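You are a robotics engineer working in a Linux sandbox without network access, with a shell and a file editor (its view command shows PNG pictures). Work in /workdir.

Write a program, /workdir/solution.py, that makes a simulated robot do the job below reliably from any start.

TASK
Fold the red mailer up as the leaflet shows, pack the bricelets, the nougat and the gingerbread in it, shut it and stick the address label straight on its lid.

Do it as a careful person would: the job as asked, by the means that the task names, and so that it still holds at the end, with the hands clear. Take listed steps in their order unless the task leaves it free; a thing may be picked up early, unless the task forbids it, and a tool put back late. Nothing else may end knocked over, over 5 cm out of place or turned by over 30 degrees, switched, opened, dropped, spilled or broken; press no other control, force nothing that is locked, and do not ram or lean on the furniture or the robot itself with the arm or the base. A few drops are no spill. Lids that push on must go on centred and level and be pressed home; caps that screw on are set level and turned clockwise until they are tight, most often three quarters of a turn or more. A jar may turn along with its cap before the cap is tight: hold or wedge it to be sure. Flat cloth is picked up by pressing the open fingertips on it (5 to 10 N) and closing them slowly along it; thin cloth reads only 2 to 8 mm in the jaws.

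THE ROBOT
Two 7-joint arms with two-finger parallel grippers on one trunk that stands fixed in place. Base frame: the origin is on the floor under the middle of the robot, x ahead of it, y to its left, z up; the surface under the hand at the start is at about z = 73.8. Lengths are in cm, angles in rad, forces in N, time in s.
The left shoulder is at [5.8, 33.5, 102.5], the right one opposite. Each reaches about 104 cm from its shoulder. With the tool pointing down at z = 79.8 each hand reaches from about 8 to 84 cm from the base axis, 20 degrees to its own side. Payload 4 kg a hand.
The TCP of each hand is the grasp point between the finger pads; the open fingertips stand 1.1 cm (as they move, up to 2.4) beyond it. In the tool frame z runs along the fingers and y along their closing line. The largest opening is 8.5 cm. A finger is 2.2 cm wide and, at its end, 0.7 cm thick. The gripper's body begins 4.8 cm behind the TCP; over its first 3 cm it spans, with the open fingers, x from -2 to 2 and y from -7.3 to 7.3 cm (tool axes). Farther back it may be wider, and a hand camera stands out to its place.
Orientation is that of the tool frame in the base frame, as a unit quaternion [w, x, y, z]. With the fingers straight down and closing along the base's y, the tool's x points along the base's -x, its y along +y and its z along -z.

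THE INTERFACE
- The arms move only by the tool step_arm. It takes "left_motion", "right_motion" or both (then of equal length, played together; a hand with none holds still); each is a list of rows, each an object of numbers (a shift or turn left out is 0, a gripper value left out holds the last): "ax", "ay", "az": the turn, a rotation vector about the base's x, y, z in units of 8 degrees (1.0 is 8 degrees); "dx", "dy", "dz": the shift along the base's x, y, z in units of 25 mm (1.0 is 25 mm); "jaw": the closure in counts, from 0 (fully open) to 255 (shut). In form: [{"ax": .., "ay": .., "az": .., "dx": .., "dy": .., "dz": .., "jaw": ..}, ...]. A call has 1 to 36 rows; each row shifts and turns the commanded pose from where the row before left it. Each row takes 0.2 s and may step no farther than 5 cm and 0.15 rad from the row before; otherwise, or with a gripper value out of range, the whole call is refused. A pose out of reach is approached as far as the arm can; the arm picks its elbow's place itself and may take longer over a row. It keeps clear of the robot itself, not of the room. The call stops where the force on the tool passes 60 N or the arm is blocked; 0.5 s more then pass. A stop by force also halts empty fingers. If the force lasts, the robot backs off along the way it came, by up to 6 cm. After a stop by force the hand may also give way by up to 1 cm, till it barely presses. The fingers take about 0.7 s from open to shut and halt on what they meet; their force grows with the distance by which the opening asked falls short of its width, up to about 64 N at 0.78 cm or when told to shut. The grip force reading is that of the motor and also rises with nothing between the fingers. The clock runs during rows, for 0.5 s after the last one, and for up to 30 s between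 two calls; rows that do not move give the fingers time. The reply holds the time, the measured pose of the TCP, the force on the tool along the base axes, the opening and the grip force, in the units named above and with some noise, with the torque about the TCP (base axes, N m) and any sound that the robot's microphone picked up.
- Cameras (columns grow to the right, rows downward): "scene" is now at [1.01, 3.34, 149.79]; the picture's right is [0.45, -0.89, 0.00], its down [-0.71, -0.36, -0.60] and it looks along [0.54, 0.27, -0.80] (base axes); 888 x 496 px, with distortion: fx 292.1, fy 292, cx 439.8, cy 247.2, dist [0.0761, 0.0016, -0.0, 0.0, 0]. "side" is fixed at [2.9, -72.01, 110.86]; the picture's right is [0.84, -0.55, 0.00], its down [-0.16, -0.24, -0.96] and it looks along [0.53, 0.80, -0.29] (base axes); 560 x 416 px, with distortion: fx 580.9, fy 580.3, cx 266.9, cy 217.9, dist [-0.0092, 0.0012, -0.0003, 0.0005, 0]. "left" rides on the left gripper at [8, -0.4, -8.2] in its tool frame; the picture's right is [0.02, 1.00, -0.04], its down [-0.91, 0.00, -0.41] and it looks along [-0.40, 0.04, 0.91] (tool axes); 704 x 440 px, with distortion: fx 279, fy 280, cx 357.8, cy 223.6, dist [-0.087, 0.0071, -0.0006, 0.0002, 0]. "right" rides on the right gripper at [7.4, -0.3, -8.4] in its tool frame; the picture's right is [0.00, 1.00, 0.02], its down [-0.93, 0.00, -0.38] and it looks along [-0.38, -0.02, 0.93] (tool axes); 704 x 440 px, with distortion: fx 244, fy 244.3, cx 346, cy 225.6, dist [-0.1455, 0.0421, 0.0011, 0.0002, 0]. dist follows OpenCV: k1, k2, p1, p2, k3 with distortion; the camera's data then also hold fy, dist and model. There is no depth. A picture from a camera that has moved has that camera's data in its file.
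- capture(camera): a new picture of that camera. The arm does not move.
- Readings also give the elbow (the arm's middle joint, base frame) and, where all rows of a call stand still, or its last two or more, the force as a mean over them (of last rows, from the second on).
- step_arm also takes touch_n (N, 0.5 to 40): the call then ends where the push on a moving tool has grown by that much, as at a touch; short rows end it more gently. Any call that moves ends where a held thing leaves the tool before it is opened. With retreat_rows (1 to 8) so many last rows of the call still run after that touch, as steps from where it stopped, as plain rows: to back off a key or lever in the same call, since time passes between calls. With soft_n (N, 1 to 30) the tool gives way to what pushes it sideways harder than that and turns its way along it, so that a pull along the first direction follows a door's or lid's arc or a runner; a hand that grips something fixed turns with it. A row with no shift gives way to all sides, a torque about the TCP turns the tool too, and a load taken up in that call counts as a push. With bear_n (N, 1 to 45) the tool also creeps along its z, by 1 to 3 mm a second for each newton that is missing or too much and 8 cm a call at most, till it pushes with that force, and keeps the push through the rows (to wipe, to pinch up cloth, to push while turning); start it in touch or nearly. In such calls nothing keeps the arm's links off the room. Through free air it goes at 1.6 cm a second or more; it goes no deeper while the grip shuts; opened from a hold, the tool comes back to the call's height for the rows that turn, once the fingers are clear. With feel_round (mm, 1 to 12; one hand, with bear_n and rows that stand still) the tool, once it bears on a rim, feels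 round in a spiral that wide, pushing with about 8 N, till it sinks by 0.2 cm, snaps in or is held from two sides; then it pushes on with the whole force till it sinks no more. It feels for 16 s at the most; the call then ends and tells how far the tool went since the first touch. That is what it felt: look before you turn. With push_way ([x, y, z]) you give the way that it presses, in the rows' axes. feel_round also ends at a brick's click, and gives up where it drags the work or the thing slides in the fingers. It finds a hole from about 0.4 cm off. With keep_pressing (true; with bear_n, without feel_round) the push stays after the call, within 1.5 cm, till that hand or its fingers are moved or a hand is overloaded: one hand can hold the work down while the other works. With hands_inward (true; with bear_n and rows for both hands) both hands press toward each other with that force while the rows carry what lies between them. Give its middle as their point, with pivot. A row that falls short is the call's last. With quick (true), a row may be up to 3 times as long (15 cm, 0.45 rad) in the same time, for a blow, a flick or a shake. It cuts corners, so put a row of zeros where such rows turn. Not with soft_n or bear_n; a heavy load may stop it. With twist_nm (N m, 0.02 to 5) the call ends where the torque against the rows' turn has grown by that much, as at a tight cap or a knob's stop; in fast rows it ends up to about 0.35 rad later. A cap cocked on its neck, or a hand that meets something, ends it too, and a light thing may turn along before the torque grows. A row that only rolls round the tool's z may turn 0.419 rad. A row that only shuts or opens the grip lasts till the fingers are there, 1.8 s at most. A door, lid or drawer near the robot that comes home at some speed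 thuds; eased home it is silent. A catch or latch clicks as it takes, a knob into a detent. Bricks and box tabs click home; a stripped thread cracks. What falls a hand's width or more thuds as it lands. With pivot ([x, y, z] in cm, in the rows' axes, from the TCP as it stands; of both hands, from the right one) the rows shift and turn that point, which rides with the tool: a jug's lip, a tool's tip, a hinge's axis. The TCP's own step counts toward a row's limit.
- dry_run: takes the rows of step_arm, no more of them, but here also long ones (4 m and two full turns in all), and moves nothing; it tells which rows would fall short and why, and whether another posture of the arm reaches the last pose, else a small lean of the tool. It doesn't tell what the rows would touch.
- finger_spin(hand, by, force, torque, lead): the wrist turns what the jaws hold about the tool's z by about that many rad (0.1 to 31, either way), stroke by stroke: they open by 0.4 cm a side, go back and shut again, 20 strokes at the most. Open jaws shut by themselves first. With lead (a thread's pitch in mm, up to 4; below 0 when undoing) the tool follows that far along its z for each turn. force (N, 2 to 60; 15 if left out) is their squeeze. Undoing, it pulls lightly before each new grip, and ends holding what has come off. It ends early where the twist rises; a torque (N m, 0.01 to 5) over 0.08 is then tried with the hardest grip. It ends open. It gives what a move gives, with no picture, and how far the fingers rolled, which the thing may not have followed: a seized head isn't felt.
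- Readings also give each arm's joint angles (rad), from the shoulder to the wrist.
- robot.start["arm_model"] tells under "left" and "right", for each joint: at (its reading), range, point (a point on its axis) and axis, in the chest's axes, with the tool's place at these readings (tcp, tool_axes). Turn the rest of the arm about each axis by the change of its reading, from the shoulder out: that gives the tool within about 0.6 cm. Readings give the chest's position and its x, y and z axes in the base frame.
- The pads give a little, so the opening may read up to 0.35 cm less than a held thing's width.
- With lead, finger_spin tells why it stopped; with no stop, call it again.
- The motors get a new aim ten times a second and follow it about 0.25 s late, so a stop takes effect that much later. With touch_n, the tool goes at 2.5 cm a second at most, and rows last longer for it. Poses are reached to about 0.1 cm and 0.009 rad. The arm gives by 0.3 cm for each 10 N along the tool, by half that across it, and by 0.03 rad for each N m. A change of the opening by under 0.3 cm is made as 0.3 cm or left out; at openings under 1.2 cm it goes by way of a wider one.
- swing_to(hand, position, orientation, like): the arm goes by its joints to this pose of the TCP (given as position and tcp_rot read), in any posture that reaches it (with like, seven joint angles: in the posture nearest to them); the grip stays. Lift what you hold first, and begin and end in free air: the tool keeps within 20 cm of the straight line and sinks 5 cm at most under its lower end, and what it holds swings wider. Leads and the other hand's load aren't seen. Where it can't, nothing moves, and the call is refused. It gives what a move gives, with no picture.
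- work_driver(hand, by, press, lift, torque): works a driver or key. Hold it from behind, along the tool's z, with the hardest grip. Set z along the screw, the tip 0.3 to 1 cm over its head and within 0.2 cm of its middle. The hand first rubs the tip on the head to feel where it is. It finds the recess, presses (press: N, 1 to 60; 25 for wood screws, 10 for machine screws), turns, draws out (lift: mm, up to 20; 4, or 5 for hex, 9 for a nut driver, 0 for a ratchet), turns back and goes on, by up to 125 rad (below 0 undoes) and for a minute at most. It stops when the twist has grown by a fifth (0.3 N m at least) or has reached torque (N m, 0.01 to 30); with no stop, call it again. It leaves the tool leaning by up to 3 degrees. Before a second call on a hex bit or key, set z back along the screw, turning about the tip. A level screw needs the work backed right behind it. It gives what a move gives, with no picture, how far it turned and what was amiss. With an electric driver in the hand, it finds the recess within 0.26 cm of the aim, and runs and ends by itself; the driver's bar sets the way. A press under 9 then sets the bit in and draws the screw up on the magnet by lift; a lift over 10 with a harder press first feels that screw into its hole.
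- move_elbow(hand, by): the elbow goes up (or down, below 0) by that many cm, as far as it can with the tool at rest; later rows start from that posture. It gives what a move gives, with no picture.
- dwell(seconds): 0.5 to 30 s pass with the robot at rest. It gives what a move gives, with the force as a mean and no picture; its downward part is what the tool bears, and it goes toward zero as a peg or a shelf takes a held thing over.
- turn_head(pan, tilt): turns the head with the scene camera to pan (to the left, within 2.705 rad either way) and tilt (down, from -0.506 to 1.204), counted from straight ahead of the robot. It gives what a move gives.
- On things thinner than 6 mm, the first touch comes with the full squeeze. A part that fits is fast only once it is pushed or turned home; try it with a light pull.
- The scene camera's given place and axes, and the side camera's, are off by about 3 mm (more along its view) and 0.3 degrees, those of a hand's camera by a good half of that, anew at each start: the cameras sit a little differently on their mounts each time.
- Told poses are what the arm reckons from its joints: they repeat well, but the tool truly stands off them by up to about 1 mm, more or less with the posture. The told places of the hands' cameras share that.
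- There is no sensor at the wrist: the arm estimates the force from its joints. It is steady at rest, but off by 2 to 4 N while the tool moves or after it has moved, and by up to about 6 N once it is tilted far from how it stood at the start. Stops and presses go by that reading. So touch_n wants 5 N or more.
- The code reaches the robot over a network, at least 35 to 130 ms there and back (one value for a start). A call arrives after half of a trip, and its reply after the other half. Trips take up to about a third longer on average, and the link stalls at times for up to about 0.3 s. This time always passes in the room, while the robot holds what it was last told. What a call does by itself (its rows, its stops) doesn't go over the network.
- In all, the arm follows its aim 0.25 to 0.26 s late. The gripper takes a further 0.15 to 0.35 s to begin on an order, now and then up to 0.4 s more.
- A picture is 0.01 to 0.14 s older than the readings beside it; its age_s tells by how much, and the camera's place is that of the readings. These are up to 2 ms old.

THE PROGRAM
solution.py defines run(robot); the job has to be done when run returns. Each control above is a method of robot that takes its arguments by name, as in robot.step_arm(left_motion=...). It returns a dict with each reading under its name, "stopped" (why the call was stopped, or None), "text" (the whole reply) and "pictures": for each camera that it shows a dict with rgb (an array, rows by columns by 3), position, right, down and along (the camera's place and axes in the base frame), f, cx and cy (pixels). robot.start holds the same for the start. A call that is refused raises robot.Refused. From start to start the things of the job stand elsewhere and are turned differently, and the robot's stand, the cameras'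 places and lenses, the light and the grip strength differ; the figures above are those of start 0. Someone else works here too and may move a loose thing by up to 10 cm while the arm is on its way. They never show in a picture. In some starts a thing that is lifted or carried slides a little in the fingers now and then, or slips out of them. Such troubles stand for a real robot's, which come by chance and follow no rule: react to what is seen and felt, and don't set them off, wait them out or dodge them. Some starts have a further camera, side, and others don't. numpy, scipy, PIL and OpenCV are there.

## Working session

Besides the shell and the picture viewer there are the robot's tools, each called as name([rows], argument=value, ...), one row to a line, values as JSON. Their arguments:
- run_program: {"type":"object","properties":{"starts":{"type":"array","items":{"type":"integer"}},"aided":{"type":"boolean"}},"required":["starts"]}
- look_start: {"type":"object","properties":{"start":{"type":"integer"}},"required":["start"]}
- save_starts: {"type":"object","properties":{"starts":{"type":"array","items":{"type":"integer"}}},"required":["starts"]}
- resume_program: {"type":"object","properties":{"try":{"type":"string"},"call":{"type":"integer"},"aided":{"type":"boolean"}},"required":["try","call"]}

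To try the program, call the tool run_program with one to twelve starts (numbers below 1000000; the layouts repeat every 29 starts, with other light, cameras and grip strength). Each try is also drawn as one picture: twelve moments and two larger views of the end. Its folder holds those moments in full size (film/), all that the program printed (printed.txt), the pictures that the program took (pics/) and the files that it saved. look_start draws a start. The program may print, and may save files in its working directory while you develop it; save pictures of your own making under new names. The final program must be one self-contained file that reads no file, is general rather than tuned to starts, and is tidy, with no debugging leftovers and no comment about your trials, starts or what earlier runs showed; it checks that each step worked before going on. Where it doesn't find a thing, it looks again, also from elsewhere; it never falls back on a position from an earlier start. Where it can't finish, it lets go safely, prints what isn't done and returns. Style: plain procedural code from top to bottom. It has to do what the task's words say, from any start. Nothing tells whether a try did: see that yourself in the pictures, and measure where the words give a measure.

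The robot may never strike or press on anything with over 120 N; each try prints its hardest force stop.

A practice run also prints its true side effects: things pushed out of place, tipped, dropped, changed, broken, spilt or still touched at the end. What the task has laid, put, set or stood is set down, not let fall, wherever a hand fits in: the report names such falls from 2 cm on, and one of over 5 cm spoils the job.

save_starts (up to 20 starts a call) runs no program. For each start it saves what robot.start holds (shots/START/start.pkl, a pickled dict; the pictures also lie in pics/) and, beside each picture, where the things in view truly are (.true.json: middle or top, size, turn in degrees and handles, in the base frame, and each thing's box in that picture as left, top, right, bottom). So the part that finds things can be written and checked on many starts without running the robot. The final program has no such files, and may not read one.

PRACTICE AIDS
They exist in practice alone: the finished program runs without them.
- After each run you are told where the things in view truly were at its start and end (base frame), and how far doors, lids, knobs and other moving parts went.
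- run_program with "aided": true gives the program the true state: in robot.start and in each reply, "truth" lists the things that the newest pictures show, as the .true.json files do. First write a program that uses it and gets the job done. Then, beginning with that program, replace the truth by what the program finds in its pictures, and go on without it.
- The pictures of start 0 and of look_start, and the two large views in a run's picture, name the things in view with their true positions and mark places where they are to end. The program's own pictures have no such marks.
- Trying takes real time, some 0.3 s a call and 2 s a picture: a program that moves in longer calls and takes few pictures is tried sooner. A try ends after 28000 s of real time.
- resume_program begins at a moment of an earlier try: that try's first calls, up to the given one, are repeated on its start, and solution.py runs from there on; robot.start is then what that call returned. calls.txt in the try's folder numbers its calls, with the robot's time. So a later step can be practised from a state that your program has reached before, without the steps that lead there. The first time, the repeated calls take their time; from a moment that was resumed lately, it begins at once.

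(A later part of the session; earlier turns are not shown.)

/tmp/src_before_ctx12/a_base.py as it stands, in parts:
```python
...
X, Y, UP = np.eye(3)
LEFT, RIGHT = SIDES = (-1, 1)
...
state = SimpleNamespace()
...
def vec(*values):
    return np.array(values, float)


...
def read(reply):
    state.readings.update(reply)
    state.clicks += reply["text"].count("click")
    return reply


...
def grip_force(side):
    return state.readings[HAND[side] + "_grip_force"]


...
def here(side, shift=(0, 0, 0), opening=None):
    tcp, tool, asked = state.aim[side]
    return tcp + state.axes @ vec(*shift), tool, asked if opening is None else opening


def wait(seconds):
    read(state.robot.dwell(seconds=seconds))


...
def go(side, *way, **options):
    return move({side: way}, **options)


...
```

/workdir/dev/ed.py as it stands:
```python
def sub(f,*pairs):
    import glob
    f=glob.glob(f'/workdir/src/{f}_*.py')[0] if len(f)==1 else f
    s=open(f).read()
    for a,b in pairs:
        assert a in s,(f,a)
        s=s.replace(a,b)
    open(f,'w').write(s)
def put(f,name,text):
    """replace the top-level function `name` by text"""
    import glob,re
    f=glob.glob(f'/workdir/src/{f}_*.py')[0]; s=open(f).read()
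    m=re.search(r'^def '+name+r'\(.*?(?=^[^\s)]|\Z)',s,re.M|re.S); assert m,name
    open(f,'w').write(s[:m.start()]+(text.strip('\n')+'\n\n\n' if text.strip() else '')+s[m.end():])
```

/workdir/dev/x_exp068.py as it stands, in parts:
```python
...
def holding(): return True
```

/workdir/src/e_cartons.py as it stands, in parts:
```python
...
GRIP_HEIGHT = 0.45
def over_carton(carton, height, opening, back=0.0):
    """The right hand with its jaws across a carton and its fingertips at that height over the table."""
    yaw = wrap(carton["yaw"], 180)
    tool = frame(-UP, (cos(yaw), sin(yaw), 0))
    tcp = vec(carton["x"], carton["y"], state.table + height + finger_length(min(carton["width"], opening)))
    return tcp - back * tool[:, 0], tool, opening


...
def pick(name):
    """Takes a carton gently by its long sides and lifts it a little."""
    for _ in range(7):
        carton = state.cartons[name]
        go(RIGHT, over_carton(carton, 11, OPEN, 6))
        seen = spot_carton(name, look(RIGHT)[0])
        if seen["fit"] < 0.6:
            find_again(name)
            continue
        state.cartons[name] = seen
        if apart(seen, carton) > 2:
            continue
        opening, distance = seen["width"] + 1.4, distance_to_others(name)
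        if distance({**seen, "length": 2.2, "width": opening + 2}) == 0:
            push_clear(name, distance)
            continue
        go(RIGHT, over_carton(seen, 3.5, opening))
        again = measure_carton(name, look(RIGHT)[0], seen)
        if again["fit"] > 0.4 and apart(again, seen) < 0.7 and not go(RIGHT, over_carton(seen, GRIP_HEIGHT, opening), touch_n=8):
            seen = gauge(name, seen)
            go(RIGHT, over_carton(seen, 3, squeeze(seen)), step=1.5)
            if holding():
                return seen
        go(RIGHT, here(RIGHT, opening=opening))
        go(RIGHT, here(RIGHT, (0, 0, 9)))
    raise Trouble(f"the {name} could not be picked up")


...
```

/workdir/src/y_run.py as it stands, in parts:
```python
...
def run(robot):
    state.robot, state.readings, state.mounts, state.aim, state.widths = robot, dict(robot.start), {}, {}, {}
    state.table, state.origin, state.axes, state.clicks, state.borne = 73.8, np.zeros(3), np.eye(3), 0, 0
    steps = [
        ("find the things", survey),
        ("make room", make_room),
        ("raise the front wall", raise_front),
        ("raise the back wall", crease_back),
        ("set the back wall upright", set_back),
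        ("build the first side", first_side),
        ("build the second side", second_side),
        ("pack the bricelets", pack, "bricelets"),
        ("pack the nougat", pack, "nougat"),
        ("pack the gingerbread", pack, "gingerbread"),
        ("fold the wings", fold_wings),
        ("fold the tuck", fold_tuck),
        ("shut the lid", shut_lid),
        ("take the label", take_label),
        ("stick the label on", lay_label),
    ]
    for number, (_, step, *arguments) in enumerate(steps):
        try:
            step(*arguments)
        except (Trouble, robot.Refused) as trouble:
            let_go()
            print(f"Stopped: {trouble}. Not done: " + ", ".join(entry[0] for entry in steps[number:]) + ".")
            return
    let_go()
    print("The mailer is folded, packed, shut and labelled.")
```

```bash
cd /workdir && cat src/g_lid.py src/h_label.py; cat dev/ed.py dev/lg dev/grips dev/lifts
```

```text
# ---------------------------------------------------------------- the lid

FINGERTIPS = np.array([(i * x, j * y, z) for i in (-1, 1) for j in (-1, 1) for x, y, z in ((1.1, 0.7, 0), (0.7, 1.35, -0.5))])


def lid_end(lean, back=84):
    """The middle of the crease between lid and tuck, with the lid leaning forward from upright."""
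    return vec(0, 5.85 + 7.2 * cos(back) - 11.4 * sin(lean), 0.1 + 7.2 * sin(back) + 11.4 * cos(lean))


def on_tuck(side, lean=-2.5, tuck=0.0, opening=0.0, radius=3.6):
    """The jaws over the tuck's end, with the tuck leaning forward from upright."""
    point = lid_end(lean) + vec(side * (2.24 + 0.35 * radius), -radius * sin(tuck), radius * cos(tuck))
    return at(point, turn(X, tuck) @ down(-side * 90, side * 0.35), opening)


def fold_wing(side):
    """One hand steadies the lid by its tuck; the other folds a wing far enough in for it to pass the side wall."""
    def tool(angle):
        return down(180, side * 0.45, np.interp(angle, [60, 165], [0, -0.4]))

    def behind(angle):
        normal = vec(side * sin(angle), cos(angle), 0)
        finger = 0.1 + np.max(-FINGERTIPS @ tool(angle).T @ normal)
        return at(vec(side * (8.5 + 4.6 * cos(angle)), 6.9 - 4.6 * sin(angle), 13.8) + finger * normal, tool(angle))

    creases = {**OPEN_BOX, ("wing", side): 20}
    move({-side: [at((-side * 20, 0, 26), down(180, -side * 0.35), 5)], side: [at((side * 22, 2, 18), tool(0))]})
    for _ in range(3):
        locate(creases, [side])
        go(-side, on_tuck(-side, opening=5, radius=9), on_tuck(-side, opening=5))
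        go(-side, *[on_tuck(-side, opening=g) for g in span(5, 0, 1)])
        wait(0.5)
        if pinching(-side):
            break
        go(-side, on_tuck(-side, opening=5, radius=9))
    else:
        raise Trouble("the tuck could not be taken")
    for farthest in (170, 174, 178):
        go(side, at((side * 19, 10.5, 15), tool(0)), *[behind(a) for a in span(-25, farthest, 12)])
        wait(3)
        go(side, *[behind(a) for a in span(farthest, 80, 10)], at((side * 20, 0, 17), tool(0)))
        locate(creases, [side], ({("wing", side): 95}, {("wing", side): 10}))
        if state.box["wing", side] > 87:
            return
    raise Trouble("a wing did not stay folded")


def fold_wings():
    side = state.holder = RIGHT if state.box["y"] > 0 else LEFT
    go(RIGHT, home(RIGHT))
    swing_home(RIGHT)
    fold_wing(side)
    go(-side, on_tuck(-side, opening=4))
    go(-side, on_tuck(-side, opening=4, radius=9), at((-side * 22, 2, 26), down(180, -side * 0.35)))
    fold_wing(-side)


def side_view(side):
    """Where a hand's camera sees the lid from the side."""
    return at((side * 24, 1, 12), down(side * 90, side * 0.4), OPEN)


def fold_tuck():
    """The hand that is still on the tuck turns it down while the other holds the box by its side wall."""
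    side, tool = state.holder, down(180, 0, -0.25)
    u = -side * 9.08
    shift_elbow(side, -10)
    go(-side, at((-side * 16, -4, 14), tool, 3), at((u, -4.5, 10), tool, 3), at((u, -3.6, 5.3), tool, 3))
    go(-side, at((u, -3.6, 5.3), tool))
    go(side, *[on_tuck(side, -2.5 - 17.5 * f, 75 * f) for f in span(0, 1, 0.1)])
    wait(3)
    go(side, *[on_tuck(side, -20 + 16 * f, 75 - 25 * f) for f in span(0, 1, 0.2)])
    go(side, on_tuck(side, -4, 50, 4))
    go(side, on_tuck(side, -4, 50, 4, 9))
    go(-side, at((u, -3.6, 5.3), tool, 3))
    go(-side, at((u, -4.5, 10), tool, 3), at((-side * 22, -3, 12), tool, 3))
    go(side, at((side * 6, 2, 28), down(-side * 90, side * 0.35), 4), at((side * 26, 0, 28), down(-side * 120), 4))
    swing_home(side)
    move({s: [side_view(s)] for s in SIDES})
    locate({**OPEN_BOX, "tuck": 15}, SIDES, ({"tuck": 54}, {"tuck": 10}))
    if state.box["tuck"] < 35:
        raise Trouble("the tuck did not stay folded")


def tuck_in(side):
    """Jaws astride the lid's end curl the tuck in behind the front wall, while the other hand backs the box."""
    def touching(point, pitch, opening, finger):
        tool = turn(X, pitch) @ down(side * 90, side * 0.4)
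        return at(point + vec(side * 1.8, -0.4 * sin(pitch), 0.4 * cos(pitch)), tool, opening, finger * np.sign(tool[1, 1]))

    def spanning(lean, fold, radius, pitch, opening=None, away=0.0):
        tuck = lean + fold
        away += 0.1 + max(0, 0.7 * cos(tuck - pitch), 1.35 * cos(tuck - pitch) - 0.5 * sin(tuck - pitch))
        point = lid_end(lean, 88) + radius * vec(0, -sin(tuck), cos(tuck)) + away * vec(0, cos(tuck), sin(tuck))
        return touching(point, pitch, opening or radius * sin(fold) / cos(lean - pitch) + 0.2, -1)

    def on_lid(lean, pitch, opening):
        point = lid_end(lean, 88) + 3.3 * vec(0, sin(lean), -cos(lean)) + 0.1 * vec(0, cos(lean), sin(lean))
        return touching(point, pitch, opening, 1)

    lean, fold = np.clip(state.box["back"] + state.box["lid"] - 90, -10, 50), state.box["tuck"]
    backing = down(0, -side * 0.15, 0.1)
    move({side: [at((side * 20, 6, 28), down(side * 90, side * 0.4), OPEN), spanning(lean, 47 - lean, 2.5, 0, OPEN, 5)],
          -side: [at((-side * 24, 8, 14), down(-side * 45), OPEN), at((-side * 24, 12, 12), down(0), OPEN)]})
    go(side, *[spanning(lean + (50 - lean) * f, fold + (66 - fold) * f, 2 + 0.8 * f, 0, OPEN) for f in span(0, 1, 0.1)])
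    go(-side, at((-side * 18, 11, 6), backing, OPEN), at((0, 10.5, 5), backing, OPEN))
    go(-side, at((0, 7, 5), backing, OPEN), step=1)
    go(side, *[spanning(50 + 2 * f, 66 + 44 * f, 2.8 + 0.8 * f, 17 * f) for f in span(0, 1, 0.08)])
    go(side, *[spanning(52 + 16 * f, 110 - 6 * f, 3.6 - 0.4 * f, 17 + 10 * f) for f in span(0, 1, 0.2)])
    go(side, on_lid(69, 20, 4.3))
    go(-side, at((0, 11, 8), backing, OPEN), at((-side * 18, 11, 18), backing, OPEN))
    go(side, on_lid(69, 15, 4.6), on_lid(70, 0, 6.5), on_lid(72, 0, OPEN), step=0.5, turn_step=0.06)
    go(side, *[on_lid(a, 0, OPEN) for a in span(72, 93, 2)], touch_n=10)
    go(side, here(side, (side * 3, 0, 9)))


def shut_lid():
    for _ in range(3):
        tuck_in(state.holder)
        move({side: [side_view(side)] for side in SIDES})
        locate({"front": 3, "back": 3, "lid": 10, "tuck": 10}, SIDES,
               ({"back": 90, "lid": 90, "tuck": 90}, {"back": 88, "lid": 45, "tuck": 60}))
        if state.box["back"] + state.box["lid"] > 172:
            return
    raise Trouble("the lid did not stay shut")


# ---------------------------------------------------------------- the label

LABEL_SPOT = vec(2, -BAND / 2, 7.35)
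LABEL_GRIP = vec(-2.8, -3.05, 0)
HOVER = 9.5


def level_tool(heading, pitch=0.0):
    """Tool axes with the jaws one above the other, pointing that far from +v toward +u."""
    return frame((sin(heading) * cos(pitch), cos(heading) * cos(pitch), -sin(pitch)), (cos(heading), -sin(heading), 0))


def comfort(heading):
    """How well the left arm reaches the label's corner from that heading, both at the feeder and on the lid."""
    margins = [7]
    for place in (state.label, label_spot()):
        work_at(place)
        margins.append(leeway(LEFT, at(LABEL_GRIP, level_tool(heading))))
    return min(margins) - abs(heading - 70) / 20


def peel_label():
    """Pinches the label's overhanging corner, no harder than needed, and peels it off the feeder."""
    swing_home(LEFT)
    state.label = look_round(spot_label, "label")
    work_at({**state.label, "yaw": -90})
    go(LEFT, at((0, 3, 9), down(180), OPEN))
    seen = measure_label(look(LEFT), state.label)
    if seen["fit"] > 0.6:
        state.label = seen
    go(LEFT, at((-8, -6, 12), down(180), 2))
    state.heading = max(span(50, 90, 2), key=comfort)
    work_at(state.label)
    tool = level_tool(state.heading)
    swing(LEFT, at(LABEL_GRIP - 6 * tool[:, 2] + 8 * UP, tool, 2), HAND_LEVEL)
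    go(LEFT, at(LABEL_GRIP - 5 * tool[:, 2], tool, 2))
    go(LEFT, at(LABEL_GRIP, tool, 2), step=1)
    for state.pinch in (0.27, 0.2, 0.13, 0):
        go(LEFT, at(LABEL_GRIP, tool, 1.3))
        go(LEFT, at(LABEL_GRIP, tool, state.pinch))
        if grip_force(LEFT) > 10:
            break
    shifts = (0, 0.1, 1), (0.3, 0.5, 2.5), (0.8, 1, 4), (1.5, 2, 6), (1.5, 2, 9)
    go(LEFT, *[at(LABEL_GRIP + shift, tool, state.pinch) for shift in shifts], step=0.6)


def laying(ahead, height, pitch):
    """The left hand with the label over its place."""
    point = LABEL_GRIP + ahead * level_tool(state.heading)[:, 2] + height * UP
    return at(point, level_tool(state.heading, pitch), state.pinch)


def label_spot(height=0.0):
    return shifted(state.box, LABEL_SPOT + height * UP, length=state.label["length"], width=state.label["width"])


def carry_label():
    """Carries the label to the lid in stages, with the elbow high enough to keep the wrist bent."""
    for part in (0.3, 0.5, 1):
        go(LEFT, blend(LEFT, state.aim[LEFT], laying(0, HOVER, -4), part))
        if state.readings["left_joint angles"][5] < 1.25:
            shift_elbow(LEFT, 15)


def square_label(aim, height):
    """Measures the held label and shifts the hand's aim by its error. Tells that error as a share of what is allowed."""
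    goal = label_spot(height)
    seen = measure_label(look("scene", RIGHT), goal)
    if seen["fit"] < 0.35:
        return None
    aim.update({key: aim[key] + goal[key] - seen[key] for key in ("x", "y", "yaw")})
    return max(abs(goal["yaw"] - seen["yaw"]) / 3, apart(goal, seen) / 1.2)


def take_label():
    """Brings the label over the lid and squares it there by sight."""
    go_home()
    swing_home(RIGHT)
    locate()
    for _ in range(3):
        peel_label()
        state.label_aim = label_spot()
        work_at(state.label_aim)
        carry_label()
        go(RIGHT, at((-1, 2, HOVER + 8), down(90), OPEN))
        for _ in range(3):
            go(LEFT, laying(0, HOVER, -4), step=1)
            wait(1)
            error = square_label(state.label_aim, HOVER - 0.8)
            work_at(state.label_aim)
            if error is None:
                break
            if error < 1:
                return
        move({LEFT: [laying(-8, HOVER, 0)], RIGHT: [home(RIGHT)]})
    raise Trouble("the label could not be brought over the lid")


def lower_label():
    """Lays the label loosely on the lid from its far end; lifts it and does so again if it came to lie askew."""
    way = (2, 6.5, 11), (2, 5, 11), (1, 3.3, 20), (0.3, 1.7, 29)
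    for allowed in (1, 1.5, np.inf):
        work_at(state.label_aim)
        move({LEFT: [laying(*way[0])], RIGHT: [at((8, 3, 13), down(90), OPEN)]})
        go(LEFT, *[laying(*point) for point in way[1:]], step=0.4)
        if (square_label(state.label_aim, 1.2) or 0) < allowed:
            return
        go(LEFT, *[laying(*point) for point in way[-2::-1]], step=0.4)


def lay_label():
    """Lays the label down, pins it with the other hand, and presses it on all over."""
    tool = down(90)
    lower_label()
    go(RIGHT, at((6, 3, 7), tool, 3.5), at((1.5, 1.3, 2.7), tool, 3.5))
    go(RIGHT, at((1.5, 1.3, -0.4), tool, 3.5), step=0.4)
    wait(1)
    go(LEFT, here(LEFT, (0, 0, 0.6), 1.5))
    go(LEFT, here(LEFT, -4 * level_tool(state.heading)[:, 2]), step=0.2)
    go(LEFT, here(LEFT, (-9, 1, 5)))
    work_at(label_spot())
    for opening in (4.4, 7.2, 1.5):
        for u in (0, -2, -4, 2, 4):
            above, on = [at((u, BAND / 2, z), tool, opening) for z in (1.6, -0.4)]
            go(RIGHT, here(RIGHT, (0, 0, 2)), above, on, on, step=1)
    go(RIGHT, here(RIGHT, (0, 0, 3)), at((-2, 4, 15), tool, OPEN))
    locate()
    seen = measure_label(look("scene", RIGHT), label_spot())
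    go(RIGHT, home(RIGHT))
    if seen["fit"] < 0.5 or abs(seen["yaw"] - state.box["yaw"]) > 8:
        raise Trouble("the label does not lie straight on the lid")


def sub(f,*pairs):
    import glob
    f=glob.glob(f'/workdir/src/{f}_*.py')[0] if len(f)==1 else f
    s=open(f).read()
    for a,b in pairs:
        assert a in s,(f,a)
        s=s.replace(a,b)
    open(f,'w').write(s)
def put(f,name,text):
    """replace the top-level function `name` by text"""
    import glob,re
    f=glob.glob(f'/workdir/src/{f}_*.py')[0]; s=open(f).read()
    m=re.search(r'^def '+name+r'\(.*?(?=^[^\s)]|\Z)',s,re.M|re.S); assert m,name
    open(f,'w').write(s[:m.start()]+(text.strip('\n')+'\n\n\n' if text.strip() else '')+s[m.end():])
#!/bin/bash
# dev/lg RUN START STEP [pattern] : log of that step (ALL=1: from that step on)
f=$(ls -d /workdir/runs/*$1_start$2)/log.txt
if [ -n "$ALL" ]; then e='$'; else e="/^STEP $(($3+1)) /"; fi
sed -n "/^STEP $3 /,${e}p" $f | grep -v '^  \|^$\|Traceback\|let_go' | grep -E "${4:-.}" | sed -E 's/\[[-0-9., ]{40,}\]//g; s/ t0 / /; s/-0([ )])/0\1/g' | cut -c1-${W:-165}
#!/usr/bin/env python3
import sys,re,glob
for f in sorted(glob.glob(f'/workdir/runs/{sys.argv[1]}_*/log.txt')):
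    print(f.split('start')[1][:-8],end=':'); last=None
    for l in open(f):
        if l[:4] in('=bri','=nou','=gin'):
            m=re.search(r'\[\S+ (\S+),',l); last=l[1]+(m[1] if m else '')
        elif ' squeeze:' in l:
            if last: print(' |',last,end=' '); last=None
            print(re.search(r'g(\S+/\S+)',l)[1].replace('/0.0','').replace('/0.1',''),end=' ')
        elif 'heard' in l and 'click' not in l: print('<'+l[6:].strip()+'>',end=' ')
        elif 'peel_label' in l and 0<float(re.search(r' g(\S+)/',l)[1])+.01<0.5: print('L'+re.search(r' g(\S+/\S+)',l)[1],end=' ')
    print()
#!/usr/bin/env python3
import sys,re,glob
for a in sys.argv[1:]:
  for f in sorted(glob.glob(f'/workdir/runs/{a}_*/log.txt')):
    out=[];name=''
    for l in open(f):
        m=re.match(r'=([bng])[a-z]+ .*\[[0-9.]+, ([0-9.]+),',l)
        if m and not l.startswith('=box'): name=m[1]+m[2]
        m=re.match(r'#\d+ (\w+):(\d+) .*R\([^)]*\) g(\S+)',l)
        if m and m[1]=='gauge' and (not out or out[-1][1:]): out.append([name])
        if m and out and (m[1]=='squeeze' or prev=='squeeze' or (m[1]=='pack' and prev=='pick')): out[-1].append(m[3])
        if 'crack' in l: out[-1].append('CRACK')
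        if m: prev=m[1]
    print(f.split('start')[1][:-8],' | '.join(' '.join([o[0]]+o[2:]) for o in out))
```

```bash
cd /workdir && python3 - <<'E'
exec(open('dev/ed.py').read())
put('e','squeeze','''
def squeeze(carton, firmer):
    """Shuts the jaws just enough to hold a soft carton, and tells the opening that keeps them so.

    It is about the one at which they halt, so that they do not drive on from there.
    """
    for opening in carton["width"] - firmer - vec(0.1, 0.2, 0.3, 0.42, 0.55):
        go(RIGHT, over_carton(carton, GRIP_HEIGHT + 0.06, opening + 0.38))
        go(RIGHT, here(RIGHT, -0.03 * UP, opening - 0.22), here(RIGHT, -0.06 * UP, opening))
        wait(0.5)
        if grip_force(RIGHT) > 1.2:
            break
    return opening
''')
sub('e',('''    for _ in range(7):
        carton = state.cartons[name]
        go(RIGHT, over_carton(carton, 11''','''    slips = 0
    for _ in range(8):
        carton = state.cartons[name]
        go(RIGHT, over_carton(carton, 11'''),
('''squeeze(seen)), step=1.5)
            if holding():
                return seen
''','''squeeze(seen, 0.04 * slips)), step=1.5)
            if holding():
                return seen
            slips += 1
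'''))
sub('y',('state.clicks, state.borne = 73.8, np.zeros(3), np.eye(3), 0, 0','state.clicks = 73.8, np.zeros(3), np.eye(3), 0'))
E
grep -n borne src/*; dev/mk
```

```text
(no output)
```

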